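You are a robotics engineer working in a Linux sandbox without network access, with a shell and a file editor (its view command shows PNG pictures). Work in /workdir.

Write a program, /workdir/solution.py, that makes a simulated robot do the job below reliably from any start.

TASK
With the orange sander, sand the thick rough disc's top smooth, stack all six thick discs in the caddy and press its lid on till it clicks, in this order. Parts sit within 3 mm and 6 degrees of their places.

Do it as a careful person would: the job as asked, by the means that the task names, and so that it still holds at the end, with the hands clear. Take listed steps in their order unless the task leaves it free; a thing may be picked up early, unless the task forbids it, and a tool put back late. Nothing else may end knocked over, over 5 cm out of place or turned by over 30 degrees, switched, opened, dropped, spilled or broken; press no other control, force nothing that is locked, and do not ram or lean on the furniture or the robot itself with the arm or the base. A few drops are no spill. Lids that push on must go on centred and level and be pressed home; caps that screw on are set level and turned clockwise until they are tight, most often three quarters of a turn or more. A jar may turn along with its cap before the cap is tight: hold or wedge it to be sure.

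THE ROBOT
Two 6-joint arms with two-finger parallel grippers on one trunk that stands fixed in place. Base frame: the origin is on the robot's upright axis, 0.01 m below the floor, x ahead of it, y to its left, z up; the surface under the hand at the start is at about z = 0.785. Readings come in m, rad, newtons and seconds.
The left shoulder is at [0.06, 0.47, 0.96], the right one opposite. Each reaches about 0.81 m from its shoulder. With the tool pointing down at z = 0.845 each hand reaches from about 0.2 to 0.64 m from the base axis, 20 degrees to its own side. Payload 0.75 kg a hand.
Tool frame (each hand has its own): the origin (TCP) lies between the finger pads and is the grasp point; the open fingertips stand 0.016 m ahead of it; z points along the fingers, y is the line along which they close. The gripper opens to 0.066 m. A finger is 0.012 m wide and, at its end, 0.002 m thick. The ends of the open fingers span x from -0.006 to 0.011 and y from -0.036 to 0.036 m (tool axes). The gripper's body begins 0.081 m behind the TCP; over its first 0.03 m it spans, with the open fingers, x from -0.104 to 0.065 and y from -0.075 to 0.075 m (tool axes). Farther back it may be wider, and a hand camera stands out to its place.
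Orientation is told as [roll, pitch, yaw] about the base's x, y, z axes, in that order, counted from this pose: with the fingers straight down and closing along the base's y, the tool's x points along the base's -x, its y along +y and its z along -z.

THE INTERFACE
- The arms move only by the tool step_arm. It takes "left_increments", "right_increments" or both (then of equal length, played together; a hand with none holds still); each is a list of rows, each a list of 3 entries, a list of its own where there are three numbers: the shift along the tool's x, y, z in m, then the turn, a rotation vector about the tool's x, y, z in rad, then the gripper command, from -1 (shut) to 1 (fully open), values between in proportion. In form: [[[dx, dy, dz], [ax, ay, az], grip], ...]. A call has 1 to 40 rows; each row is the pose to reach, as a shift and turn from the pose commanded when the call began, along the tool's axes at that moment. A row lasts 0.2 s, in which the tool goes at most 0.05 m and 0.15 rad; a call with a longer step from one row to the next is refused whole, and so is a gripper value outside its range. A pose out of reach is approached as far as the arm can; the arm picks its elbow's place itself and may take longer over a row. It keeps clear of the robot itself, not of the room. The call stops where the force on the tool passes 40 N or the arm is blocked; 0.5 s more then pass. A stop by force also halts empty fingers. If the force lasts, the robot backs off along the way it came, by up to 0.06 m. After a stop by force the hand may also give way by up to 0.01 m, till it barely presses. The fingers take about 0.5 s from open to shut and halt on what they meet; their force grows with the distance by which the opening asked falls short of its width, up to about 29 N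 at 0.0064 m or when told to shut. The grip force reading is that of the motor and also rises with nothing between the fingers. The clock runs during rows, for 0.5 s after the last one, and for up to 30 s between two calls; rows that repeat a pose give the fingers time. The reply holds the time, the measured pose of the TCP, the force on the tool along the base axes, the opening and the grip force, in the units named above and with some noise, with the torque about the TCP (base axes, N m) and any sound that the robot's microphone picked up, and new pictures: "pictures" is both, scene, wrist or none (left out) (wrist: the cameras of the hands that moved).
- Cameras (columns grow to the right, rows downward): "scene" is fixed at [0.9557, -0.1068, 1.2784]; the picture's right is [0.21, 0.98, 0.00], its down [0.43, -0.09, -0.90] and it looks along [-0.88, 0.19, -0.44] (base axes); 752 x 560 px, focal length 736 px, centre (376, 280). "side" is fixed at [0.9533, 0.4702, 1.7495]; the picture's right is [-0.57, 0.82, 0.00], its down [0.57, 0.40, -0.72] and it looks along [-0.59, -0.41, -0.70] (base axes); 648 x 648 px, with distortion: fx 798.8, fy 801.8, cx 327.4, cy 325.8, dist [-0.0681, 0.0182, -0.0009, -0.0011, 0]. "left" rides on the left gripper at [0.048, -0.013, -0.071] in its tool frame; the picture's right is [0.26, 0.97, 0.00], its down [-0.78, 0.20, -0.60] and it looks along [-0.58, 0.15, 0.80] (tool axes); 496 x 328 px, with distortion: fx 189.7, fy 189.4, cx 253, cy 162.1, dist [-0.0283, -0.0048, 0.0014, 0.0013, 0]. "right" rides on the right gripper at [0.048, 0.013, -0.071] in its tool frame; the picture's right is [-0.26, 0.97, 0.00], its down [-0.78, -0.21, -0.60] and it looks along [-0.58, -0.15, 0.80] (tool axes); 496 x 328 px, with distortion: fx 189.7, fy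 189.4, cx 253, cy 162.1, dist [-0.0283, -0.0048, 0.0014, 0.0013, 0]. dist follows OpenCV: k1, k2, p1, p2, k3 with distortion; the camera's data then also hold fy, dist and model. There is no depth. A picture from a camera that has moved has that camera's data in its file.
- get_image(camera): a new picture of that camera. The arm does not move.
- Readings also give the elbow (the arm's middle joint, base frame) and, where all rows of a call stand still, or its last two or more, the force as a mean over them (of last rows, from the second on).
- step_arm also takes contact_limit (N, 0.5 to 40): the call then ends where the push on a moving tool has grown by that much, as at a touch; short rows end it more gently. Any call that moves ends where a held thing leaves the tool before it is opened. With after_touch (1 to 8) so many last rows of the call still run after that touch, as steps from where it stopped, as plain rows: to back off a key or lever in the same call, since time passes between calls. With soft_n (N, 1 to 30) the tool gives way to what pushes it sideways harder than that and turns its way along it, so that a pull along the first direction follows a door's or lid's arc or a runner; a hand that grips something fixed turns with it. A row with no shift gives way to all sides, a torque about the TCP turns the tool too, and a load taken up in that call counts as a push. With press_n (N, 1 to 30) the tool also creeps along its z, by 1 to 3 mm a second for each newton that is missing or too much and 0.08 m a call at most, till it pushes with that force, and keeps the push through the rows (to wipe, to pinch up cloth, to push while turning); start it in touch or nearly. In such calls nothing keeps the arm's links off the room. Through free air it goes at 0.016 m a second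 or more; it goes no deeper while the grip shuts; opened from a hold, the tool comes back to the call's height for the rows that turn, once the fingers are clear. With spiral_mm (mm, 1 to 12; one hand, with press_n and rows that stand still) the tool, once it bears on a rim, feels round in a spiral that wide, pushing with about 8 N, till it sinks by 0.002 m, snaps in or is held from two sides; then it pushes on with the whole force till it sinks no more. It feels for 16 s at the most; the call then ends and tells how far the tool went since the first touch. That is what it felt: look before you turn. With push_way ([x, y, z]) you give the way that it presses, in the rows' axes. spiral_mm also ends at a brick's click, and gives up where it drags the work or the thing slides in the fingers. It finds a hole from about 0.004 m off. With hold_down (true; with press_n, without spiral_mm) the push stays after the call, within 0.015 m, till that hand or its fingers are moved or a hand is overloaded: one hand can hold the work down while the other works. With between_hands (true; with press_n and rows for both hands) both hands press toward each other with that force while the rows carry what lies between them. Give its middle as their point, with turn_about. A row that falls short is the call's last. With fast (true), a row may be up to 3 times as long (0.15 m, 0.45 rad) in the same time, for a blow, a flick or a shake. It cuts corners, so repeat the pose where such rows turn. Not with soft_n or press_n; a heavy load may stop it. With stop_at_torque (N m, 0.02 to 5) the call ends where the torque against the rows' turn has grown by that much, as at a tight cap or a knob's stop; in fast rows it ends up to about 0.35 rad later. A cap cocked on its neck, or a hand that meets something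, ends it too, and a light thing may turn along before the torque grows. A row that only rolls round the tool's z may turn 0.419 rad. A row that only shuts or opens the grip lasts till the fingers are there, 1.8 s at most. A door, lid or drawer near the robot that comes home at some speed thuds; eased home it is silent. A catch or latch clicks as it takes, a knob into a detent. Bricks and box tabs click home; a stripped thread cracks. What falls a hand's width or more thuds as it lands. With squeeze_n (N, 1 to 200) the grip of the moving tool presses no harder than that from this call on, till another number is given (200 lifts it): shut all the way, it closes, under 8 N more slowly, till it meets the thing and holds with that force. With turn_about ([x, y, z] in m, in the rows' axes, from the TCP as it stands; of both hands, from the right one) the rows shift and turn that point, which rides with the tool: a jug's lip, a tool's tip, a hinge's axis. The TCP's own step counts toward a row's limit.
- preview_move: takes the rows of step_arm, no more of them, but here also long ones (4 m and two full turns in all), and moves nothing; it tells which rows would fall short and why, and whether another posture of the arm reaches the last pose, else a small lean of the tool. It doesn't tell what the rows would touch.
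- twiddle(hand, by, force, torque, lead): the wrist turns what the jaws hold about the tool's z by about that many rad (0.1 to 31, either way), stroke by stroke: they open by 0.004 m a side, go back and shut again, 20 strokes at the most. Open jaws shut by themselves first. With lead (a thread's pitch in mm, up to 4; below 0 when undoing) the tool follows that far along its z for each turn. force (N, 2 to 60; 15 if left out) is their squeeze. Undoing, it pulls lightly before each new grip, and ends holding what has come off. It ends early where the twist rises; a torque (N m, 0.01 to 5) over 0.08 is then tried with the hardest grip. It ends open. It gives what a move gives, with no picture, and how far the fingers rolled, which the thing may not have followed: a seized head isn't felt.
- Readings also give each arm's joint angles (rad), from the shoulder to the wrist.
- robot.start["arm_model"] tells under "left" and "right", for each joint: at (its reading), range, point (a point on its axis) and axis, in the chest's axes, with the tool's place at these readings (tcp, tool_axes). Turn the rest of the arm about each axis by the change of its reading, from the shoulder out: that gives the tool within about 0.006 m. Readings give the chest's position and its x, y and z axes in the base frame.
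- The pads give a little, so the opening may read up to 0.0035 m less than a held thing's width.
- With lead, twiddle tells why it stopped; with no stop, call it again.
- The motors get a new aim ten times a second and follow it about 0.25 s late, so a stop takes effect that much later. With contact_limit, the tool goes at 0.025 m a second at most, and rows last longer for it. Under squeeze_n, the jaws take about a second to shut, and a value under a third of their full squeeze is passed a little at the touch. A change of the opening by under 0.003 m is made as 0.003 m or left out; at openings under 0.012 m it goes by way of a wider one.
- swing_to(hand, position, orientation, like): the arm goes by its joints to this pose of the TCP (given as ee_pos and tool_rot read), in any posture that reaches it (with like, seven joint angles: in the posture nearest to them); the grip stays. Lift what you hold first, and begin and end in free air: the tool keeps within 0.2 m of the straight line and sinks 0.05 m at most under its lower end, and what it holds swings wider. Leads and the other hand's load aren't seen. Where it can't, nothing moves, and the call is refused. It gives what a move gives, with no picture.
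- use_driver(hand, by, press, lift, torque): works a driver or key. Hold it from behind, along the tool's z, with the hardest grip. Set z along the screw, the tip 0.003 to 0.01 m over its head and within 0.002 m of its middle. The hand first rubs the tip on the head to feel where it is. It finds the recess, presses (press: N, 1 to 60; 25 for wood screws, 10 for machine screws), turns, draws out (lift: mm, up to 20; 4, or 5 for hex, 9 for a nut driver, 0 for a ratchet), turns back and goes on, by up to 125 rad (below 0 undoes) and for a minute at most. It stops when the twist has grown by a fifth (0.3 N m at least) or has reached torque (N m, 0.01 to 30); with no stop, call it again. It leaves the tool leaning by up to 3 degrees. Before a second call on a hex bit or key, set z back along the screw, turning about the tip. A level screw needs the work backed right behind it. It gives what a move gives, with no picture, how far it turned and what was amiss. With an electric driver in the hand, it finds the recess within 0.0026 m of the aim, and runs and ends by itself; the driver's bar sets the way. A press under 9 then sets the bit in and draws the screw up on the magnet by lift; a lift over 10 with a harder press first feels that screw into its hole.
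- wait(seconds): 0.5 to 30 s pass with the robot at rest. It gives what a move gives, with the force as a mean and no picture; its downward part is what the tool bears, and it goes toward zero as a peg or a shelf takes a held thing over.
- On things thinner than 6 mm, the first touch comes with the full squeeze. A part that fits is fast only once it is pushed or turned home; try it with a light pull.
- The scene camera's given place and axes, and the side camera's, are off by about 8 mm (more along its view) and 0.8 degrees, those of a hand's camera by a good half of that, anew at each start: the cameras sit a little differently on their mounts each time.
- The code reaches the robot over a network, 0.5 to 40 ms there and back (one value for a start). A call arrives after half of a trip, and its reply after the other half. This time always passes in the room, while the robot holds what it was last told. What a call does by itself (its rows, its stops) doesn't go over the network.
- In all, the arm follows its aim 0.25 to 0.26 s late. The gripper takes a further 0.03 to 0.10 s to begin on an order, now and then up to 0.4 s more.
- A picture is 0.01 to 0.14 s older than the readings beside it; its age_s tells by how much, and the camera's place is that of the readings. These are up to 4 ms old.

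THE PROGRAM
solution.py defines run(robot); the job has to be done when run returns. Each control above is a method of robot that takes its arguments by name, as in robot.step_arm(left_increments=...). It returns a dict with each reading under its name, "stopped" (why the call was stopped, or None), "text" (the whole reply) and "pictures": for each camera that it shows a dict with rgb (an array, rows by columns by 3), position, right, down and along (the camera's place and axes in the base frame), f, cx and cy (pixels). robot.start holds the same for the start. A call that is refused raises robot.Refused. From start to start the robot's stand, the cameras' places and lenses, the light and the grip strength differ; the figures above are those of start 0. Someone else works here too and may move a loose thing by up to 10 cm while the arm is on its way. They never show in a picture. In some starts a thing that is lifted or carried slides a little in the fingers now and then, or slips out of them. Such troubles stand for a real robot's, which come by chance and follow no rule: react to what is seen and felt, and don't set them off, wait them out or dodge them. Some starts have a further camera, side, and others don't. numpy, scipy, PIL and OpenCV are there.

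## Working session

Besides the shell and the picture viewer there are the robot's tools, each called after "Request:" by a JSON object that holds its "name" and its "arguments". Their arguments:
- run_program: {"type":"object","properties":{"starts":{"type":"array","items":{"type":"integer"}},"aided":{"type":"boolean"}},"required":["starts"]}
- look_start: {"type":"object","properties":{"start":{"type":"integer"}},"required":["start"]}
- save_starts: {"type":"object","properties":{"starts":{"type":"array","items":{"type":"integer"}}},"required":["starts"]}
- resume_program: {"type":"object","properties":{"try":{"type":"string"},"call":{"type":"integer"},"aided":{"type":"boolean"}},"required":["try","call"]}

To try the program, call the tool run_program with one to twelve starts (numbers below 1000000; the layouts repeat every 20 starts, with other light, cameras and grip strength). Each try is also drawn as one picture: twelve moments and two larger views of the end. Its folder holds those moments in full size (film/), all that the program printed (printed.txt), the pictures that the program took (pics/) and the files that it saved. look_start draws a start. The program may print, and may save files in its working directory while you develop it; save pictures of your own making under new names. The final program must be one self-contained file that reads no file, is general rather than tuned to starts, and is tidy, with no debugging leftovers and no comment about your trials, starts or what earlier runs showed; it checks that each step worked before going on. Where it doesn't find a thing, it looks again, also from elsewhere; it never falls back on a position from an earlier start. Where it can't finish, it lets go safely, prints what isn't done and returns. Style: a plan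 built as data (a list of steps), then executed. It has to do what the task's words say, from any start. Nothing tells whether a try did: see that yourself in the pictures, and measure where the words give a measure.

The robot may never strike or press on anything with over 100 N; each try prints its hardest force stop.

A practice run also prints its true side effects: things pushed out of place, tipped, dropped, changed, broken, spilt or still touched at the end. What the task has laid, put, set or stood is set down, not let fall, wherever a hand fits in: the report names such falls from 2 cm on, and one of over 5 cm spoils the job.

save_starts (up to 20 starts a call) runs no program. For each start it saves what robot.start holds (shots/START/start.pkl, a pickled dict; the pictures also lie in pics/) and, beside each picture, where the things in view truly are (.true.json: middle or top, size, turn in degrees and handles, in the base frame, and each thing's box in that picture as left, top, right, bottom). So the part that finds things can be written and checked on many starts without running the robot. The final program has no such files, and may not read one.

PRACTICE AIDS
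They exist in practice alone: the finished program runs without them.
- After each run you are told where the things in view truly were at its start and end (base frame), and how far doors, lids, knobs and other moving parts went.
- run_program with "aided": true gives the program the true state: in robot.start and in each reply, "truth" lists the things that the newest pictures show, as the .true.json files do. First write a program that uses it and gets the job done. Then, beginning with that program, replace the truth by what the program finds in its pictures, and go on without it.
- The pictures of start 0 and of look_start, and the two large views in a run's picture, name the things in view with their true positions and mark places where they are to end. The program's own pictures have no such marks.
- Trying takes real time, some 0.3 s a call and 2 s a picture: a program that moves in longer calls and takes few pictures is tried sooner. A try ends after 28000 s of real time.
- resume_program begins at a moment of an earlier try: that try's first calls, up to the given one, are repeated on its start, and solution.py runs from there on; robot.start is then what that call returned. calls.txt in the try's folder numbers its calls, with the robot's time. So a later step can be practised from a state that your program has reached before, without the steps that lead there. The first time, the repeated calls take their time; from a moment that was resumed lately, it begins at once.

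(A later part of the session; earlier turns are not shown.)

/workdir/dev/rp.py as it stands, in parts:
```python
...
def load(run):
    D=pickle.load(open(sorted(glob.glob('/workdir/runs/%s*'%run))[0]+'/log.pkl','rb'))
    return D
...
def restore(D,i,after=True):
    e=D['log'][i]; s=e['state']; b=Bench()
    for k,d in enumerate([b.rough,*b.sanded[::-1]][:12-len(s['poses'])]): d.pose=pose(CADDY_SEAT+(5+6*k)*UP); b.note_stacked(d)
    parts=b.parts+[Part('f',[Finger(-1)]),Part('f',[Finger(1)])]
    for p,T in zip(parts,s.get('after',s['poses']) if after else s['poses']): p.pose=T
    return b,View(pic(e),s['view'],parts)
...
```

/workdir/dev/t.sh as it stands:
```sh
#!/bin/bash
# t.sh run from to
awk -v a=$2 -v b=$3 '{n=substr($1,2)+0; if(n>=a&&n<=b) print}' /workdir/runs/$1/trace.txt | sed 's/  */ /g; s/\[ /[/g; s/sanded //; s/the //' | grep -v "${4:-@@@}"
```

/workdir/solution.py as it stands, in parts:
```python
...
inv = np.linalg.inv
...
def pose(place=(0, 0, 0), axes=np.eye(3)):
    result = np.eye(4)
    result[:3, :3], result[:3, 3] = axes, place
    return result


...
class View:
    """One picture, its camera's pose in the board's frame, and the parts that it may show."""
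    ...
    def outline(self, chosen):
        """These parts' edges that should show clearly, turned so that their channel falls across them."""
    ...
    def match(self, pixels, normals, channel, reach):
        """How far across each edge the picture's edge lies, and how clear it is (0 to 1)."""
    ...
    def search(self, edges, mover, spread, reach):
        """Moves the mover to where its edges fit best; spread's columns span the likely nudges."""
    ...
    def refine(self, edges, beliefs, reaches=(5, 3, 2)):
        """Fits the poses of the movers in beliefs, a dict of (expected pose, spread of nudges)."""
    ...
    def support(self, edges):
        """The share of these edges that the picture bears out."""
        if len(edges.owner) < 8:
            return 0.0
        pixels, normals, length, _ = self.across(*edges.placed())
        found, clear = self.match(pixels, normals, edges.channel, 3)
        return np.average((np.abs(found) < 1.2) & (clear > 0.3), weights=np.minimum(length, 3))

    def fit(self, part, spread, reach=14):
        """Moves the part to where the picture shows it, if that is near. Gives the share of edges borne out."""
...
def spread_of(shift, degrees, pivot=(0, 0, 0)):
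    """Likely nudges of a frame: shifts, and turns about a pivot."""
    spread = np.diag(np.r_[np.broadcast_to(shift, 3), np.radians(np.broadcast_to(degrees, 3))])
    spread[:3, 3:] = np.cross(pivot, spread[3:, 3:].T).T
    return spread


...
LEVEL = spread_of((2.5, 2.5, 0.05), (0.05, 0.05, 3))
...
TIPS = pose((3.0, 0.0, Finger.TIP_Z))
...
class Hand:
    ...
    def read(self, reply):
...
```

Request:
{"name": "run_program", "arguments": {"starts": [42514,75817,86918,219227], "aided": true}}

```text
start 42514: the program ran to its end; ended at 323 s after 169 calls; force stops 0; side effects: none; picture: runs/020_start42514/film.png
truly, at the start (base frame, m): orange sander middle [0.349, -0.176, 0.807], turned -94.0 degrees; thick rough disc middle [0.358, -0.036, 0.807], turned -94.0 degrees; thick sanded disc middle [0.471, 0.152, 0.803], turned -94.0 degrees; thick sanded disc middle [0.466, 0.072, 0.803], turned -57.0 degrees; thick sanded disc middle [0.46, -0.008, 0.803], turned -20.0 degrees; thick sanded disc middle [0.455, -0.088, 0.803], turned 17.0 degrees; thick sanded disc middle [0.449, -0.167, 0.803], turned 54.0 degrees; caddy lid middle [0.374, 0.199, 0.805], turned -94.0 degrees; disc caddy middle [0.368, 0.104, 0.816], turned -94.0 degrees; sanding board middle [0.402, -0.004, 0.791], turned -94.0 degrees; drill battery middle [0.34, 0.382, 0.81], turned -94.0 degrees; wooden blank middle [0.484, -0.34, 0.828], turned 5.0 degrees; white tape strip middle [0.481, -0.37, 0.855], turned -26.0 degrees; wooden key fob middle [0.448, -0.392, 0.839], turned -77.0 degrees; narrow-taped wooden blank middle [0.484, -0.378, 0.851], turned -91.0 degrees; cordless drill middle [0.432, 0.345, 0.813], turned -94.0 degrees
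truly, at the end (base frame, m): orange sander middle [0.35, -0.177, 0.807], turned -94.0 degrees; thick rough disc middle [0.369, 0.103, 0.8], turned -86.0 degrees; thick sanded disc middle [0.37, 0.103, 0.83], turned -94.0 degrees; thick sanded disc middle [0.37, 0.104, 0.824], turned -57.0 degrees; thick sanded disc middle [0.37, 0.104, 0.818], turned -19.0 degrees; thick sanded disc middle [0.37, 0.104, 0.812], turned 19.0 degrees; thick sanded disc middle [0.371, 0.104, 0.806], turned 51.0 degrees; caddy lid middle [0.37, 0.104, 0.847], turned -93.0 degrees; drill battery middle [0.34, 0.382, 0.81], turned -94.0 degrees; wooden key fob middle [0.448, -0.392, 0.839], turned -77.0 degrees; white tape strip middle [0.481, -0.37, 0.855], turned -26.0 degrees; narrow-taped wooden blank middle [0.484, -0.378, 0.851], turned -91.0 degrees; wooden blank middle [0.49, -0.39, 0.845], turned -53.0 degrees; shrink-wrapped fob pack middle [0.442, -0.391, 0.806], turned -91.0 degrees; wooden blank middle [0.499, -0.384, 0.846], turned -21.0 degrees; cordless drill middle [0.432, 0.345, 0.813], turned -94.0 degrees
truly, parts that move: drill direction switch slides from -3 (shut) to 3 (open) mm: 3 at the start, 3 to 3 on the way, 3 at the end; drill trigger slides from 0 (shut) to 8 (open) mm: -0 at the start, -0 to -0 on the way, -0 at the end; drill speed slider slides from 0 (shut) to 10 (open) mm: 0 at the start, 0 to 0 on the way, 0 at the end
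Done.

start 75817: the program ran to its end; ended at 328 s after 178 calls; force stops 0; side effects: none; picture: runs/020_start75817/film.png
truly, at the start (base frame, m): orange sander middle [0.419, -0.134, 0.801], turned -85.0 degrees; thick rough disc middle [0.407, 0.006, 0.8], turned -85.0 degrees; thick sanded disc middle [0.49, 0.208, 0.796], turned -85.0 degrees; thick sanded disc middle [0.497, 0.129, 0.796], turned -48.0 degrees; thick sanded disc middle [0.504, 0.049, 0.796], turned -11.0 degrees; thick sanded disc middle [0.51, -0.031, 0.796], turned 26.0 degrees; thick sanded disc middle [0.517, -0.111, 0.796], turned 63.0 degrees; caddy lid middle [0.387, 0.24, 0.799], turned -85.0 degrees; disc caddy middle [0.395, 0.145, 0.809], turned -85.0 degrees; sanding board middle [0.446, 0.044, 0.784], turned -85.0 degrees; wooden blank middle [0.608, -0.08, 0.769], turned -65.0 degrees; drill battery middle [0.326, 0.416, 0.803], turned -85.0 degrees; cordless drill middle [0.422, 0.393, 0.807], turned -85.0 degrees; folded sandpaper middle [0.631, -0.127, 0.778], its own corners [[0.592, -0.111, 0.768], [0.595, -0.119, 0.799], [0.656, -0.101, 0.799], [0.654, -0.093, 0.768]], 53% lying open; white tape strip middle [0.579, -0.306, 0.848], turned -17.0 degrees; sanded wooden disc middle [0.591, 0.094, 0.772], turned -85.0 degrees
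truly, at the end (base frame, m): orange sander middle [0.419, -0.134, 0.801], turned -85.0 degrees; thick rough disc middle [0.396, 0.146, 0.793], turned -87.0 degrees; thick sanded disc middle [0.396, 0.146, 0.823], turned -79.0 degrees; thick sanded disc middle [0.395, 0.146, 0.817], turned -43.0 degrees; thick sanded disc middle [0.395, 0.146, 0.811], turned -6.0 degrees; thick sanded disc middle [0.395, 0.146, 0.805], turned 30.0 degrees; thick sanded disc middle [0.396, 0.146, 0.799], turned 65.0 degrees; caddy lid middle [0.395, 0.146, 0.841], turned -79.0 degrees; drill battery middle [0.326, 0.416, 0.803], turned -85.0 degrees; cordless drill middle [0.422, 0.393, 0.807], turned -85.0 degrees; black cash book cover middle [0.393, 0.448, 0.775], turned to -0.0 degrees (shut 0.0, open 175.0); black cash book middle [0.393, 0.446, 0.772], turned -85.0 degrees; drill torque collar middle [0.497, 0.446, 0.805], turned to 288.0 degrees (shut 0.0, open 288.0); patterned exercise book cover middle [0.468, 0.45, 0.779], turned to -0.0 degrees (shut 0.0, open 175.0); patterned exercise book middle [0.468, 0.449, 0.777], turned -82.0 degrees; chuck sleeve middle [0.5, 0.476, 0.805], turned to 0.0 degrees (shut 0.0, open 180.0)
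truly, parts that move: drill trigger slides from 0 (shut) to 8 (open) mm: -0 at the start, -0 to -0 on the way, -0 at the end; black cash book cover turns from 0 (shut) to 175 (open) degrees: -0 at the start, -0 to -0 on the way, -0 at the end; drill torque collar turns from 0 (shut) to 288 (open) degrees: 288 at the start, 288 to 288 on the way, 288 at the end; patterned exercise book cover turns from 0 (shut) to 175 (open) degrees: -0 at the start, -0 to -0 on the way, -0 at the end; chuck sleeve turns from 0 (shut) to 180 (open) degrees: 0 at the start, 0 to 0 on the way, 0 at the end; drill speed slider slides from 0 (shut) to 10 (open) mm: 0 at the start, 0 to 0 on the way, 0 at the end
Done.

start 86918: the program ran to its end; ended at 331 s after 169 calls; force stops 0; side effects: none; picture: runs/020_start86918/film.png
truly, at the start (base frame, m): orange sander middle [0.361, -0.182, 0.798], turned -94.0 degrees; thick rough disc middle [0.371, -0.043, 0.798], turned -94.0 degrees; thick sanded disc middle [0.485, 0.144, 0.794], turned -94.0 degrees; thick sanded disc middle [0.479, 0.065, 0.794], turned -57.0 degrees; thick sanded disc middle [0.473, -0.015, 0.794], turned -20.0 degrees; thick sanded disc middle [0.467, -0.095, 0.794], turned 17.0 degrees; thick sanded disc middle [0.462, -0.175, 0.794], turned 54.0 degrees; caddy lid middle [0.388, 0.192, 0.796], turned -94.0 degrees; disc caddy middle [0.381, 0.097, 0.807], turned -94.0 degrees; sanding board middle [0.415, -0.011, 0.782], turned -94.0 degrees; cordless drill middle [0.446, 0.338, 0.804], turned -94.0 degrees; drill battery middle [0.355, 0.375, 0.801], turned -94.0 degrees; drill direction switch middle [0.489, 0.342, 0.805], slid to 0.003 (shut -0.003, open 0.003); drill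 trigger middle [0.478, 0.364, 0.802], slid to -0.0 (shut 0.0, open 0.008); sanded wooden disc middle [0.569, 0.046, 0.773], turned -94.0 degrees; sanded wooden disc middle [0.562, 0.033, 0.766], turned -94.0 degrees
truly, at the end (base frame, m): orange sander middle [0.359, -0.18, 0.798], turned -94.0 degrees; thick rough disc middle [0.38, 0.099, 0.791], turned -89.0 degrees; thick sanded disc middle [0.38, 0.099, 0.821], turned -94.0 degrees; thick sanded disc middle [0.381, 0.098, 0.815], turned -58.0 degrees; thick sanded disc middle [0.38, 0.098, 0.809], turned -52.0 degrees; thick sanded disc middle [0.38, 0.099, 0.803], turned 15.0 degrees; thick sanded disc middle [0.38, 0.099, 0.797], turned 48.0 degrees; caddy lid middle [0.38, 0.098, 0.839], turned -94.0 degrees; drill battery middle [0.355, 0.375, 0.801], turned -94.0 degrees; wooden key fob middle [0.46, -0.399, 0.83], turned -77.0 degrees; white tape strip middle [0.493, -0.378, 0.846], turned -26.0 degrees; narrow-taped wooden blank middle [0.496, -0.385, 0.842], turned -92.0 degrees; wooden blank middle [0.501, -0.397, 0.836], turned -54.0 degrees; shrink-wrapped fob pack middle [0.453, -0.399, 0.797], turned -92.0 degrees; wooden blank middle [0.511, -0.392, 0.837], turned -21.0 degrees; cordless drill middle [0.446, 0.338, 0.804], turned -94.0 degrees
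truly, parts that move: drill direction switch slides from -3 (shut) to 3 (open) mm: 3 at the start, 3 to 3 on the way, 3 at the end; drill trigger slides from 0 (shut) to 8 (open) mm: -0 at the start, -0 to -0 on the way, -0 at the end; black cash book cover turns from 0 (shut) to 175 (open) degrees: -0 at the start, -0 to -0 on the way, -0 at the end; drill speed slider slides from 0 (shut) to 10 (open) mm: 0 at the start, 0 to 0 on the way, 0 at the end
Done.

start 219227: the program ran to its end; ended at 281 s after 150 calls; force stops 0; side effects: none; picture: runs/020_start219227/film.png
truly, at the start (base frame, m): orange sander middle [0.382, -0.237, 0.805], turned -91.0 degrees; thick rough disc middle [0.385, -0.097, 0.804], turned -91.0 degrees; thick sanded disc middle [0.489, 0.095, 0.8], turned -91.0 degrees; thick sanded disc middle [0.487, 0.015, 0.8], turned -54.0 degrees; thick sanded disc middle [0.486, -0.065, 0.8], turned -17.0 degrees; thick sanded disc middle [0.484, -0.145, 0.8], turned 20.0 degrees; thick sanded disc middle [0.482, -0.224, 0.8], turned 57.0 degrees; caddy lid middle [0.39, 0.138, 0.803], turned -91.0 degrees; disc caddy middle [0.388, 0.043, 0.813], turned -91.0 degrees; drill battery middle [0.348, 0.319, 0.807], turned -91.0 degrees; cordless drill middle [0.441, 0.287, 0.811], turned -91.0 degrees; drill direction switch middle [0.483, 0.293, 0.811], slid to 0.003 (shut -0.003, open 0.003); drill trigger middle [0.471, 0.315, 0.808], slid to -0.0 (shut 0.0, open 0.008); sanding board middle [0.428, -0.063, 0.788], turned -91.0 degrees; black cash book cover middle [0.417, 0.344, 0.779], turned to -0.0 degrees (shut 0.0, open 175.0); black cash book middle [0.417, 0.343, 0.776], turned -91.0 degrees
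truly, at the end (base frame, m): orange sander middle [0.382, -0.239, 0.805], turned -91.0 degrees; thick rough disc middle [0.387, 0.043, 0.797], turned -84.0 degrees; thick sanded disc middle [0.388, 0.043, 0.827], turned -93.0 degrees; thick sanded disc middle [0.388, 0.043, 0.821], turned -56.0 degrees; thick sanded disc middle [0.388, 0.043, 0.815], turned -18.0 degrees; thick sanded disc middle [0.388, 0.043, 0.809], turned 19.0 degrees; thick sanded disc middle [0.388, 0.043, 0.803], turned 54.0 degrees; caddy lid middle [0.388, 0.043, 0.845], turned -92.0 degrees; drill battery middle [0.348, 0.319, 0.807], turned -91.0 degrees; white tape strip middle [0.524, -0.425, 0.852], turned -23.0 degrees; black cash book cover middle [0.417, 0.344, 0.779], turned to -0.0 degrees (shut 0.0, open 175.0); black cash book middle [0.417, 0.343, 0.776], turned -91.0 degrees; narrow-taped wooden blank middle [0.527, -0.433, 0.849], turned -89.0 degrees; cordless drill middle [0.441, 0.287, 0.811], turned -91.0 degrees; wooden blank middle [0.533, -0.445, 0.843], turned -51.0 degrees; scrap backing board middle [0.43, 0.497, 0.78], turned -7.0 degrees
truly, parts that move: drill direction switch slides from -3 (shut) to 3 (open) mm: 3 at the start, 3 to 3 on the way, 3 at the end; drill trigger slides from 0 (shut) to 8 (open) mm: -0 at the start, -0 to -0 on the way, -0 at the end; black cash book cover turns from 0 (shut) to 175 (open) degrees: -0 at the start, -0 to -0 on the way, -0 at the end; chuck sleeve turns from 0 (shut) to 180 (open) degrees: 0 at the start, 0 to 0 on the way, 0 at the end; drill torque collar turns from 0 (shut) to 288 (open) degrees: 288 at the start, 288 to 288 on the way, 288 at the end; patterned exercise book cover turns from 0 (shut) to 175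 (open) degrees: -0 at the start, -0 to -0 on the way, -0 at the end; drill speed slider slides from 0 (shut) to 10 (open) mm: 0 at the start, 0 to 0 on the way, 0 at the end
Done.
```

```bash
cd /workdir && cp dev/final_v1.py solution.py && cd dev && cat > gm.py <<'EOF'
import re,glob,sys,numpy as np
def vec(s): return np.array(s.split(),float)
for run in sys.argv[1:]:
  for f in sorted(glob.glob(f'/workdir/runs/{run}_*/trace.txt')):
    L=open(f).read().split('\n'); prev=None
    for i,l in enumerate(L):
        m=re.match(r'#(\d+) (\S+) (\w) tips \[(.*?)\] corr \[(.*?)\] F \[(.*?)\] op (\S+)',l)
        if not m: continue
        if m[2]=='stack/bring_to_caddy/fetch/pick':
            t=vec(m[4])
            if t[2]<4.5 and t[0]<-30:
                h=next((x for x in L[i:i+14] if ' held ' in x),'')
                hm=re.search(r'held \[(.*?)\] slant (\d+) T\[(.*?)\] t(\S+)(.*)',h)
                n=next(re.match(r'#(\d+) (\S+) (\w) tips \[(.*?)\] corr \[(.*?)\] F \[(.*?)\] op (\S+)',x) for x in L[i+1:] if ' tips ' in x)
                print(f.split('/')[3][4:],m[1],m[3],'z before %.1f'%vec(prev[4])[2],'Fz %.1f'%vec(prev[6])[2],'z shut %.1f'%t[2],'Fz %.1f'%vec(m[6])[2],'op',m[7],n[7],
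                      hm and 'true tips-over-bottom %.1f tilt %s %s'%(vec(n[4])[2]-vec(hm[3])[2],hm[4],re.sub(' +',' ',hm[5])))
        prev=m
EOF
python3 gm.py 015 016 020
```

```text
start112 75 l z before 0.9 Fz 1.0 z shut 0.7 Fz 6.7 op 48.4 48.4 true tips-over-bottom 1.0 tilt 0  
start112 106 l z before 1.5 Fz 1.0 z shut 1.3 Fz 3.9 op 48.5 48.5 true tips-over-bottom 1.3 tilt 0  
start114 66 l z before 1.3 Fz 1.1 z shut 0.8 Fz 7.0 op 48.6 48.6 true tips-over-bottom 0.3 tilt 1  
start114 99 l z before 2.4 Fz 1.3 z shut 1.9 Fz 7.5 op 48.6 48.6 true tips-over-bottom 1.8 tilt 1  
start116 53 l z before 0.4 Fz 0.4 z shut 0.3 Fz -0.4 op 48.5 48.5 true tips-over-bottom -0.4 tilt 180  
start116 82 l z before 1.9 Fz 1.2 z shut 1.8 Fz 2.8 op 48.5 48.5 true tips-over-bottom 1.5 tilt 1  
start116 111 l z before 1.9 Fz 1.1 z shut 1.8 Fz 5.4 op 48.5 48.5 true tips-over-bottom 1.3 tilt 0  
start117 70 l z before 1.6 Fz -0.5 z shut 1.7 Fz 0.7 op 48.6 48.6 true tips-over-bottom 1.4 tilt 1  
start119 69 l z before 2.0 Fz 1.1 z shut 1.7 Fz 4.1 op 48.4 48.4 true tips-over-bottom 0.9 tilt 1  
start200 78 l z before 0.6 Fz 1.2 z shut 0.3 Fz 6.9 op 48.6 48.6 true tips-over-bottom -0.1 tilt 0  
start204 67 l z before 2.1 Fz 0.9 z shut 1.7 Fz 1.1 op 48.3 48.3 true tips-over-bottom 2.3 tilt 0  
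start210 80 l z before 3.1 Fz -0.8 z shut 3.0 Fz 0.3 op 48.3 48.3 true tips-over-bottom 2.9 tilt 0  
start210 109 l z before 2.2 Fz 1.3 z shut 2.0 Fz 6.4 op 48.3 48.3 true tips-over-bottom 2.3 tilt 0  
start210 147 l z before 2.2 Fz 0.6 z shut 2.5 Fz 0.4 op 48.3 48.3 true tips-over-bottom 2.2 tilt 0  
start211 68 l z before 1.9 Fz 1.0 z shut 1.6 Fz 5.2 op 48.6 48.6 true tips-over-bottom 0.6 tilt 0  
start211 94 l z before 1.7 Fz 0.7 z shut 1.5 Fz 6.1 op 48.3 48.3 true tips-over-bottom 0.6 tilt 1  
start215 85 l z before 1.6 Fz 1.3 z shut 1.3 Fz 6.2 op 48.3 48.3 true tips-over-bottom 1.9 tilt 1  
start215 124 l z before 0.9 Fz 1.2 z shut 0.2 Fz 5.9 op 48.3 48.3 true tips-over-bottom 0.1 tilt 1  
start218 74 l z before 0.9 Fz -2.2 z shut 1.5 Fz -0.1 op 48.3 48.3 true tips-over-bottom 0.5 tilt 1  
start218 110 l z before 1.8 Fz -1.9 z shut 1.9 Fz -0.9 op 48.3 48.3 true tips-over-bottom 1.8 tilt 0  
start42514 70 l z before 1.5 Fz 1.2 z shut 0.7 Fz 3.6 op 48.5 48.5 true tips-over-bottom 1.2 tilt 0  
start42514 100 l z before 0.8 Fz 1.4 z shut -0.1 Fz 9.8 op 48.5 48.5 true tips-over-bottom -0.1 tilt 1  
start75817 80 l z before 1.0 Fz 0.9 z shut 0.8 Fz 1.0 op 48.5 48.5 true tips-over-bottom 0.1 tilt 1  
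start75817 110 l z before 0.2 Fz -2.1 z shut 0.0 Fz 0.2 op 48.3 48.3 true tips-over-bottom -0.7 tilt 0  
start86918 69 l z before 1.6 Fz 2.0 z shut 1.4 Fz 10.3 op 48.5 48.5 true tips-over-bottom 1.3 tilt 0  adj [ 0.1 -0.1 0.8 0.0 0.0 0.0]
start86918 97 l z before 1.3 Fz 1.7 z shut 1.0 Fz 3.9 op 48.5 48.5 true tips-over-bottom 0.9 tilt 0  
```

```bash
cd /workdir/dev && cat rp.py | head -40; ./t.sh 015_start116 30 54 | cut -c1-170
```

```text
import sys,pickle,glob; sys.path.insert(0,'/tmp')
from lib import *
np.set_printoptions(suppress=True,linewidth=200,precision=2)
def load(run):
    D=pickle.load(open(sorted(glob.glob('/workdir/runs/%s*'%run))[0]+'/log.pkl','rb'))
    return D
def pic(e,cam=None):
    P=e['o']['pictures']; p=dict(P[cam] if cam else list(P.values())[0])
    if 'rgb' not in p: p['rgb']=cv2.imdecode(p['png'],1)
    return p
def true_frame(start):
    d=sorted([np.array(t['centre'])*1000 for t in start['truth'] if t['name']=='thick sanded disc'],key=lambda p:-p[1]); ey=d[0]-d[-1]
    return pose(np.mean(d,0)-[0,0,11],turn(UP*np.arctan2(-ey[0],ey[1])))
def restore(D,i,after=True):
    e=D['log'][i]; s=e['state']; b=Bench()
    for k,d in enumerate([b.rough,*b.sanded[::-1]][:12-len(s['poses'])]): d.pose=pose(CADDY_SEAT+(5+6*k)*UP); b.note_stacked(d)
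    parts=b.parts+[Part('f',[Finger(-1)]),Part('f',[Finger(1)])]
    for p,T in zip(parts,s.get('after',s['poses']) if after else s['poses']): p.pose=T
    return b,View(pic(e),s['view'],parts)
def overlay(v,chosen,S=2,label=''):
    im=cv2.resize((255*(v.rgb[:,:,::-1]/255)**.75).astype('uint8'),None,fx=S,fy=S,interpolation=cv2.INTER_CUBIC)
    e=v.outline(chosen)
    if len(e.owner):
        px,n,l,_=v.across(*e.placed()); f,c=v.match(px,n,e.channel,3)
        for p,ok in zip(px,(abs(f)<1.2)&(c>.3)): cv2.circle(im,tuple(int(x) for x in (p+.5)*S),1,(0,255,0) if ok else (0,0,255),-1)
    cv2.putText(im,label,(5,18),0,.6,(0,255,255),1); return im
def sheet(ims,cols,name='/workdir/v/z.png'):
    ims=list(ims)
    while len(ims)%cols: ims.append(ims[0]*0)
    cv2.imwrite(name,np.vstack([np.hstack(ims[j:j+cols]) for j in range(0,len(ims),cols)]))
#34 stack/bring_to_caddy/fetch/pick/approach/use l tips [-55.0 113.3 110.7] corr [5.3 13.7 -5.0] F [-2.1 2.1 0.4] op 44.0 
#35 stack/bring_to_caddy/fetch/pick/approach/travel/move l tips [-101.5 -32.4 58.3] corr [1.4 0.9 -0.7] F [-2.6 2.6 1.8] op 66.0 
#35 fit rough disc 0.98 [-99.9 -34.9 12.0] [-0.0 -0.0 0.0] T[-99.7 -35.0 12.0] t180
#36 stack/bring_to_caddy/fetch/pick/home_in/move l tips [-99.7 -34.4 30.8] corr [0.2 0.2 -0.1] F [-0.1 -0.4 0.8] op 66.0 
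#36 fit rough disc 0.88 [-99.9 -34.7 12.0] [-0.0 -0.0 0.0] T[-99.7 -35.0 12.0] t180
#37 stack/bring_to_caddy/fetch/pick/home_in/move l tips [-99.4 -34.8 8.4] corr [0.1 -0.0 0.5] F [1.1 -0.8 1.3] op 66.0 
#37 fit rough disc 0.90 [-99.9 -34.6 12.0] [-0.0 -0.0 0.0] T[-99.7 -35.0 12.0] t180
#38 stack/bring_to_caddy/fetch/pick l tips [-99.7 -34.2 7.5] corr [-0.1 0.2 -0.4] F [1.2 -1.2 0.4] op 48.5 
#38 fit rough disc 0.80 [-99.9 -34.6 12.0] [-0.0 0.0 -0.0] T[-98.7 -34.9 12.0] t180
#39 stack/bring_to_caddy/fetch/carry_over/travel/move l tips [-101.7 106.8 46.5] corr [-0.7 -1.6 0.3] F [0.0 -0.2 0.1] op 48.5 
#39 fit rough disc 0.61 [-101.7 107.1 50.6] [1.1 -1.3 0.1] T[-101.2 105.3 49.0] t179
#39 fit rough disc 0.71 [-101.4 107.7 51.3] [1.4 -2.1 0.1] T[-101.2 105.3 49.0] t179
#39 fit rough disc 0.77 [-101.2 107.6 51.1] [3.4 -1.7 0.0] T[-101.2 105.3 49.0] t179
#39 held [-101.2 107.6 51.1] slant 4 T[-101.2 105.3 49.0] t179 SLID [0.6 1.3 0.1 1.2 2.3 -0.1]
#39 stack/bring_to_caddy/fetch/carry_over/travel/move l tips [-101.7 106.7 46.5] corr [-0.0 -0.0 -0.0] F [0.0 -0.2 0.1] op 48.5 
#39 fit caddy 0.94 [-100.2 105.2 -0.0] [-0.0 -0.0 -1.8] T[-100.2 105.4 0.0] t0
#40 stack/home_in/move l tips [-100.2 103.8 48.8] corr [0.2 -0.0 -0.9] F [2.4 -2.5 -0.3] op 48.5 
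#40 fit rough disc 0.52 [-99.9 104.8 53.3] [0.1 0.2 -2.0] T[-100.0 103.4 51.0] t178
#40 fit rough disc 0.57 [-99.9 104.8 53.3] [0.1 0.2 -2.0] T[-100.0 103.4 51.0] t178
#40 fit rough disc 0.71 [-100.3 102.2 50.0] [-2.5 3.0 -1.9] T[-100.0 103.4 51.0] t178
#40 fit caddy 0.93 [-100.1 105.2 -0.0] [0.0 0.0 -2.8] T[-100.2 105.4 0.0] t0
#40 held [-99.9 104.8 53.3] slant 0 T[-100.0 103.4 51.0] t178 
#41 stack/move l tips [-99.3 100.8 46.0] corr [-0.2 -0.0 0.3] F [-1.1 1.2 8.8] op 48.5 
#41 fit rough disc 0.51 [-99.1 101.8 50.5] [-0.5 0.6 -3.1] T[-99.7 99.4 48.0] t177
#41 fit rough disc 0.56 [-99.1 101.8 50.5] [-0.5 0.6 -3.1] T[-99.7 99.4 48.0] t177
#41 fit rough disc 0.72 [-99.4 99.0 47.2] [-2.7 3.5 -3.0] T[-99.7 99.4 48.0] t177
#41 fit caddy 0.69 [-100.1 104.7 -0.0] [-0.0 -0.0 -3.1] T[-100.1 104.4 2.0] t3
#41 held [-99.1 101.8 50.5] slant 1 T[-99.7 99.4 48.0] t177 
#41 TROUBLE stack/move rough disc has caught on the caddy
#43 recover/watch l tips [-104.9 107.5 52.8] corr [0.0 0.0 0.0] F [0.3 0.5 -2.7] op 48.5 
#43 fit rough disc 0.58 [-104.5 108.3 57.4] [1.6 -1.7 -3.1] T[-105.2 106.0 55.0] t180
#43 fit rough disc 0.62 [-104.5 109.6 58.1] [2.0 0.8 -3.1] T[-105.2 106.0 55.0] t180
#43 fit rough disc 0.66 [-104.5 109.4 57.5] [3.5 2.2 -3.5] T[-105.2 106.0 55.0] t180
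#43 held [-104.5 108.3 57.4] slant 2 T[-105.2 106.0 55.0] t180 
#44 recover/set_down/carry_over/travel/move l tips [-115.8 37.8 53.3] corr [1.0 1.1 -0.5] F [-1.4 2.0 0.8] op 48.5 
#44 fit rough disc 0.56 [-115.5 38.7 57.9] [-0.1 -0.5 -3.4] T[-116.1 37.0 56.0] t178
#44 fit rough disc 0.72 [-115.8 36.7 55.8] [-0.3 0.3 -3.4] T[-116.1 37.0 56.0] t178
#44 fit rough disc 0.92 [-115.8 35.7 54.0] [-2.2 3.7 -3.4] T[-116.1 37.0 56.0] t178
#44 held [-115.8 35.7 54.0] slant 4 T[-116.1 37.0 56.0] t178 SLID [-0.1 -3.0 -3.9 -4.1 -2.4 0.0]
#45 recover/set_down/home_in/move l tips [-114.5 37.3 8.7] corr [0.2 0.1 1.0] F [-1.5 3.8 0.8] op 48.5 
#45 held [-114.5 35.2 9.3] slant 0 T[-115.0 36.1 11.0] t177 
#48 recover/set_down/let_go/rise/move l tips [-116.5 37.2 58.8] corr [0.1 0.1 -0.6] F [0.5 0.5 -2.4] op 61.5 
#48 fit rough disc 1.00 [-115.1 34.5 -0.0] [0.0 -0.0 -0.0] T[-115.0 35.1 0.0] t180
#49 stack/bring_to_caddy/fetch/pick/approach/travel/move l tips [-115.6 32.9 60.1] corr [-0.5 -0.4 -0.0] F [0.5 -1.2 1.2] op 66.0 
#49 fit rough disc 1.00 [-115.1 34.4 -0.0] [0.0 -0.0 -0.0] T[-115.0 35.1 0.0] t180
#50 stack/bring_to_caddy/fetch/pick/home_in/move l tips [-113.9 34.6 22.0] corr [0.0 0.0 0.4] F [0.9 -0.4 0.4] op 66.0 
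#50 fit rough disc 0.98 [-115.2 34.4 -0.0] [-0.0 -0.0 -0.0] T[-115.0 35.1 0.0] t180
#51 stack/bring_to_caddy/fetch/pick/home_in/move l tips [-114.1 34.2 1.6] corr [0.1 -0.3 -0.3] F [-0.6 -0.2 1.2] op 66.0 
#51 fit rough disc 0.93 [-115.2 34.5 -0.0] [-0.0 -0.0 -0.0] T[-115.0 35.1 0.0] t180
#52 stack/bring_to_caddy/fetch/pick/home_in/move l tips [-115.3 34.3 0.4] corr [-0.1 0.1 0.0] F [-1.0 3.5 0.4] op 66.0 
#52 fit rough disc 0.94 [-115.2 34.5 -0.0] [-0.0 -0.0 0.0] T[-115.0 35.1 0.0] t180
#53 stack/bring_to_caddy/fetch/pick l tips [-115.6 34.0 0.3] corr [0.1 0.1 0.0] F [-1.5 1.9 -0.4] op 48.5 
#53 fit rough disc 0.98 [-115.6 34.5 -0.0] [-0.0 -0.0 0.0] T[-116.0 35.0 0.0] t180
#54 stack/bring_to_caddy/fetch/carry_over/travel/move l tips [-100.3 102.7 60.6] corr [-0.8 -0.7 -0.1] F [2.6 -3.3 -1.0] op 48.5 
#54 fit rough disc 0.67 [-100.3 103.3 60.2] [0.3 0.5 -2.9] T[-100.0 103.4 61.0] t180
#54 fit rough disc 0.68 [-100.3 103.1 59.8] [0.1 1.3 -2.8] T[-100.0 103.4 61.0] t180
#54 fit rough disc 0.70 [-101.1 108.6 63.2] [0.6 13.3 -2.2] T[-100.0 103.4 61.0] t180
#54 held [-100.3 103.2 60.3] slant 0 T[-100.0 103.4 61.0] t180 
#54 stack/bring_to_caddy/fetch/carry_over/travel/move l tips [-100.3 102.7 60.7] corr [0.0 -0.0 0.0] F [2.6 -3.3 -1.0] op 48.5 
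#54 fit caddy 0.94 [-100.1 104.8 0.0] [0.0 0.0 -3.6] T[-100.2 105.4 0.0] t0
```

```bash
cd /workdir && python3 - <<'EOF'
import cv2, numpy as np, glob, os
fs=[f for f in sorted(glob.glob('runs/019_start219227/pics/*.png')) if 'left' in f or 'right' in f]
print([os.path.basename(f)[:5] for f in fs[18:60]])
ims=[]
for f in fs[24:44]:
    im=cv2.resize(cv2.imread(f)[0:260,70:430],(360,260)); cv2.putText(im,os.path.basename(f),(5,18),0,0.6,(0,255,255),2); ims.append(im)
cv2.imwrite('v/catch.png',np.vstack([np.hstack(ims[i:i+5]) for i in range(0,20,5)]))
EOF
```

```text
['029_r', '031_r', '033_r', '034_r', '035_r', '037_r', '039_r', '040_r', '042_r', '043_r', '044_r', '045_r', '047_r', '048_r', '049_r', '050_r', '053_r', '054_r', '055_r', '056_r', '058_r', '062_l', '064_l', '065_l', '066_l', '067_l', '068_l', '070_l', '071_l', '072_l', '073_l', '074_l', '076_l', '077_l', '078_l', '079_l', '080_l', '081_l', '084_l', '087_r', '089_r', '090_r']
```

View /workdir/v/catch.png

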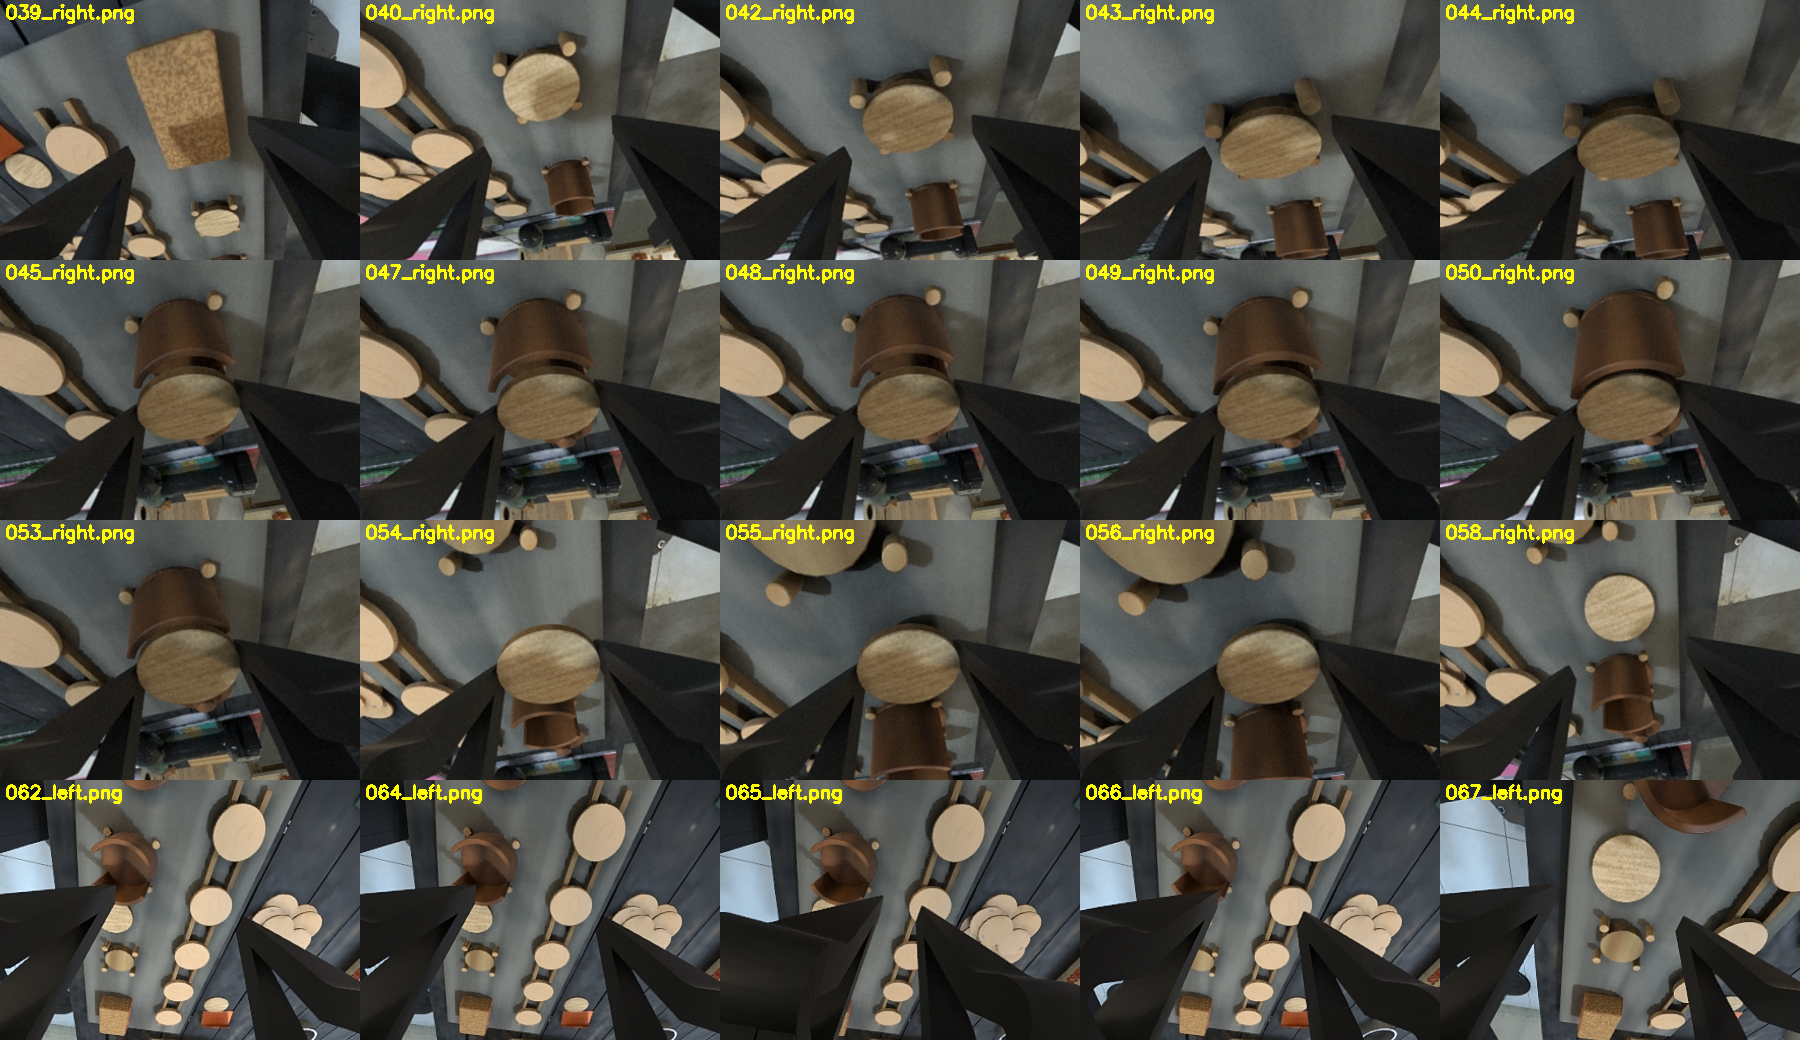

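```bash
cd /workdir/dev && cat > /tmp/g.py <<'EOF'
from rp import *
import json
ims=[]
for s,n,call in ((42514,134,100),(75817,142,110),(86918,139,97)):
    D=load(f'020_start{s}'); st=D['log'][call]['state']; b,v0=restore(D,call)
    p=json.load(open(f'/workdir/runs/019_start{s}/pics/{n}_left.json')); p['rgb']=cv2.imread(f'/workdir/runs/019_start{s}/pics/{n}_left.png')[:,:,::-1]
    v=View(p,st['view'],v0.parts); loose=spread_of(10,3,(inv(st['mount'])@TIPS)[:3,3])
    for sc in (.6,.2):
        e=v.outline(b.parts); v.search(e,v,sc*loose,round(10+45*sc))
    for r in ((6,4),(4,3,2)):
        e=v.outline(b.parts); v.refine(e,{v:(st['view'],loose)},r)
    d=b.sanded[3]; sup=v.fit(d,LEVEL); e=v.outline(b.parts); v.refine(e,{v:(st['view'],loose)},(4,3,2)); sup=v.fit(d,LEVEL)
    t=(v.pose@inv(st['mount'])@TIPS)[:3,3]; t0=(st['view']@inv(st['mount'])@TIPS)[:3,3]
    print(s,'support %.2f %.2f'%(v.support(e),sup),'slipped grip: tips - disc',t-d.pose[:3,3],'| rerun that held: tips z %.1f'%t0[2])
EOF
python3 - < /tmp/g.py; cd /workdir; cmp solution.py runs/019_start42514/solution.py && echo "solution.py is the file that was tried"
```

```text
42514 support 0.85 0.88 slipped grip: tips - disc [-0.04  0.48  1.07] | rerun that held: tips z -0.1
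75817 support 0.85 0.93 slipped grip: tips - disc [ 0.09 -0.13  3.78] | rerun that held: tips z 0.0
86918 support 0.84 0.84 slipped grip: tips - disc [-0.03 -0.29  0.47] | rerun that held: tips z 1.0
solution.py is the file that was tried
```

View /workdir/runs/019_start75817/film.png

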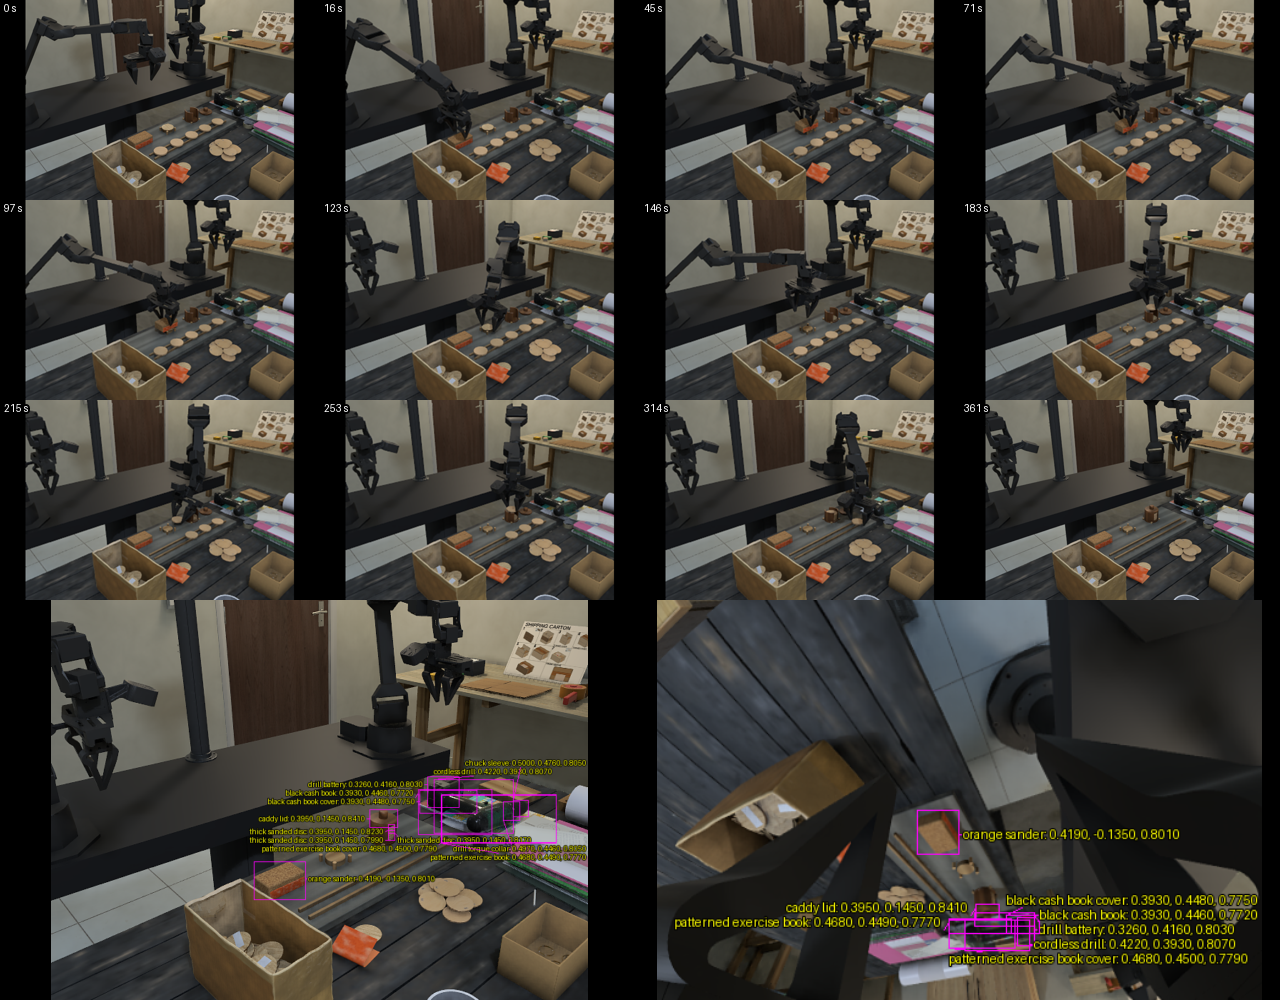

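Request:
{"name": "run_program", "arguments": {"starts": [540554,650678]}}

```text
start 540554: the program ran to its end; ended at 331 s after 180 calls; force stops 0; side effects: none; picture: runs/021_start540554/film.png
truly, at the start (base frame, m): orange sander middle [0.348, -0.176, 0.813], turned -94.0 degrees; thick rough disc middle [0.358, -0.036, 0.812], turned -94.0 degrees; thick sanded disc middle [0.471, 0.152, 0.808], turned -94.0 degrees; thick sanded disc middle [0.466, 0.072, 0.808], turned -57.0 degrees; thick sanded disc middle [0.46, -0.008, 0.808], turned -20.0 degrees; thick sanded disc middle [0.455, -0.088, 0.808], turned 17.0 degrees; thick sanded disc middle [0.449, -0.168, 0.808], turned 54.0 degrees; caddy lid middle [0.374, 0.198, 0.811], turned -94.0 degrees; sanding board middle [0.402, -0.004, 0.796], turned -94.0 degrees; disc caddy middle [0.368, 0.104, 0.821], turned -94.0 degrees; wooden blank middle [0.484, -0.34, 0.833], turned 5.0 degrees; wooden blank middle [0.472, -0.34, 0.824], turned 92.0 degrees; wooden blank middle [0.543, -0.152, 0.781], turned -74.0 degrees; folded sandpaper middle [0.559, -0.201, 0.789], its own corners [[0.524, -0.18, 0.779], [0.525, -0.188, 0.81], [0.588, -0.179, 0.81], [0.587, -0.171, 0.779]], 53% lying open; wooden blank middle [0.531, -0.359, 0.855], turned 116.0 degrees; wooden blank middle [0.513, -0.344, 0.819], turned -179.0 degrees
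truly, at the end (base frame, m): orange sander middle [0.347, -0.176, 0.813], turned -94.0 degrees; thick rough disc middle [0.368, 0.104, 0.805], turned -85.0 degrees; thick sanded disc middle [0.368, 0.104, 0.835], turned -92.0 degrees; thick sanded disc middle [0.368, 0.104, 0.829], turned -56.0 degrees; thick sanded disc middle [0.368, 0.104, 0.823], turned -19.0 degrees; thick sanded disc middle [0.369, 0.104, 0.817], turned 22.0 degrees; thick sanded disc middle [0.368, 0.104, 0.811], turned 54.0 degrees; caddy lid middle [0.368, 0.104, 0.853], turned -99.0 degrees; drill battery middle [0.341, 0.382, 0.815], turned -94.0 degrees; white tape strip middle [0.481, -0.37, 0.86], turned -26.0 degrees; narrow-taped wooden blank middle [0.484, -0.378, 0.856], turned -92.0 degrees; wooden blank middle [0.49, -0.39, 0.85], turned -53.0 degrees; cordless drill middle [0.432, 0.345, 0.818], turned -94.0 degrees; wooden blank middle [0.499, -0.384, 0.851], turned -21.0 degrees; black cash book cover middle [0.411, 0.403, 0.786], turned to -0.0 degrees (shut 0.0, open 175.0); drill trigger middle [0.463, 0.371, 0.816], slid to -0.0 (shut 0.0, open 0.008)
truly, parts that move: black cash book cover turns from 0 (shut) to 175 (open) degrees: -0 at the start, -0 to -0 on the way, -0 at the end; drill trigger slides from 0 (shut) to 8 (open) mm: -0 at the start, -0 to -0 on the way, -0 at the end; drill direction switch slides from -3 (shut) to 3 (open) mm: 3 at the start, 3 to 3 on the way, 3 at the end
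Trying to sand the rough disc's top: the sander is not in the fingers
Done.

start 650678: the program ran to its end; ended at 339 s after 183 calls; force stops 0; side effects: none; picture: runs/021_start650678/film.png
truly, at the start (base frame, m): orange sander middle [0.361, -0.183, 0.815], turned -94.0 degrees; thick rough disc middle [0.371, -0.043, 0.814], turned -94.0 degrees; thick sanded disc middle [0.485, 0.144, 0.81], turned -94.0 degrees; thick sanded disc middle [0.479, 0.064, 0.81], turned -57.0 degrees; thick sanded disc middle [0.473, -0.015, 0.81], turned -20.0 degrees; thick sanded disc middle [0.467, -0.095, 0.81], turned 17.0 degrees; thick sanded disc middle [0.462, -0.175, 0.81], turned 54.0 degrees; caddy lid middle [0.388, 0.191, 0.813], turned -94.0 degrees; disc caddy middle [0.381, 0.097, 0.823], turned -94.0 degrees; sanding board middle [0.415, -0.011, 0.798], turned -94.0 degrees; cordless drill middle [0.446, 0.338, 0.821], turned -94.0 degrees; drill battery middle [0.355, 0.375, 0.817], turned -94.0 degrees; sanded wooden disc middle [0.57, 0.046, 0.79], turned -94.0 degrees; drill trigger middle [0.478, 0.364, 0.818], slid to -0.0 (shut 0.0, open 0.008); sanded wooden disc middle [0.562, 0.033, 0.783], turned -94.0 degrees; sanded wooden disc middle [0.578, 0.064, 0.786], turned -94.0 degrees
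truly, at the end (base frame, m): orange sander middle [0.361, -0.182, 0.815], turned -94.0 degrees; thick rough disc middle [0.381, 0.098, 0.807], turned -89.0 degrees; thick sanded disc middle [0.381, 0.098, 0.837], turned -95.0 degrees; thick sanded disc middle [0.382, 0.098, 0.831], turned -61.0 degrees; thick sanded disc middle [0.382, 0.098, 0.825], turned -53.0 degrees; thick sanded disc middle [0.381, 0.098, 0.819], turned 13.0 degrees; thick sanded disc middle [0.381, 0.098, 0.813], turned 46.0 degrees; caddy lid middle [0.381, 0.098, 0.855], turned -96.0 degrees; drill battery middle [0.355, 0.375, 0.817], turned -94.0 degrees; wooden key fob middle [0.459, -0.399, 0.846], turned -77.0 degrees; white tape strip middle [0.493, -0.378, 0.862], turned -26.0 degrees; narrow-taped wooden blank middle [0.496, -0.386, 0.859], turned -92.0 degrees; shrink-wrapped fob pack middle [0.453, -0.399, 0.814], turned -92.0 degrees; wooden blank middle [0.501, -0.398, 0.853], turned -54.0 degrees; wooden blank middle [0.51, -0.392, 0.853], turned -21.0 degrees; cordless drill middle [0.446, 0.338, 0.821], turned -94.0 degrees
truly, parts that move: drill trigger slides from 0 (shut) to 8 (open) mm: -0 at the start, -0 to -0 on the way, -0 at the end; black cash book cover turns from 0 (shut) to 175 (open) degrees: -0 at the start, -0 to -0 on the way, -0 at the end; drill speed slider slides from 0 (shut) to 10 (open) mm: 0 at the start, 0 to 0 on the way, 0 at the end
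Done.
```

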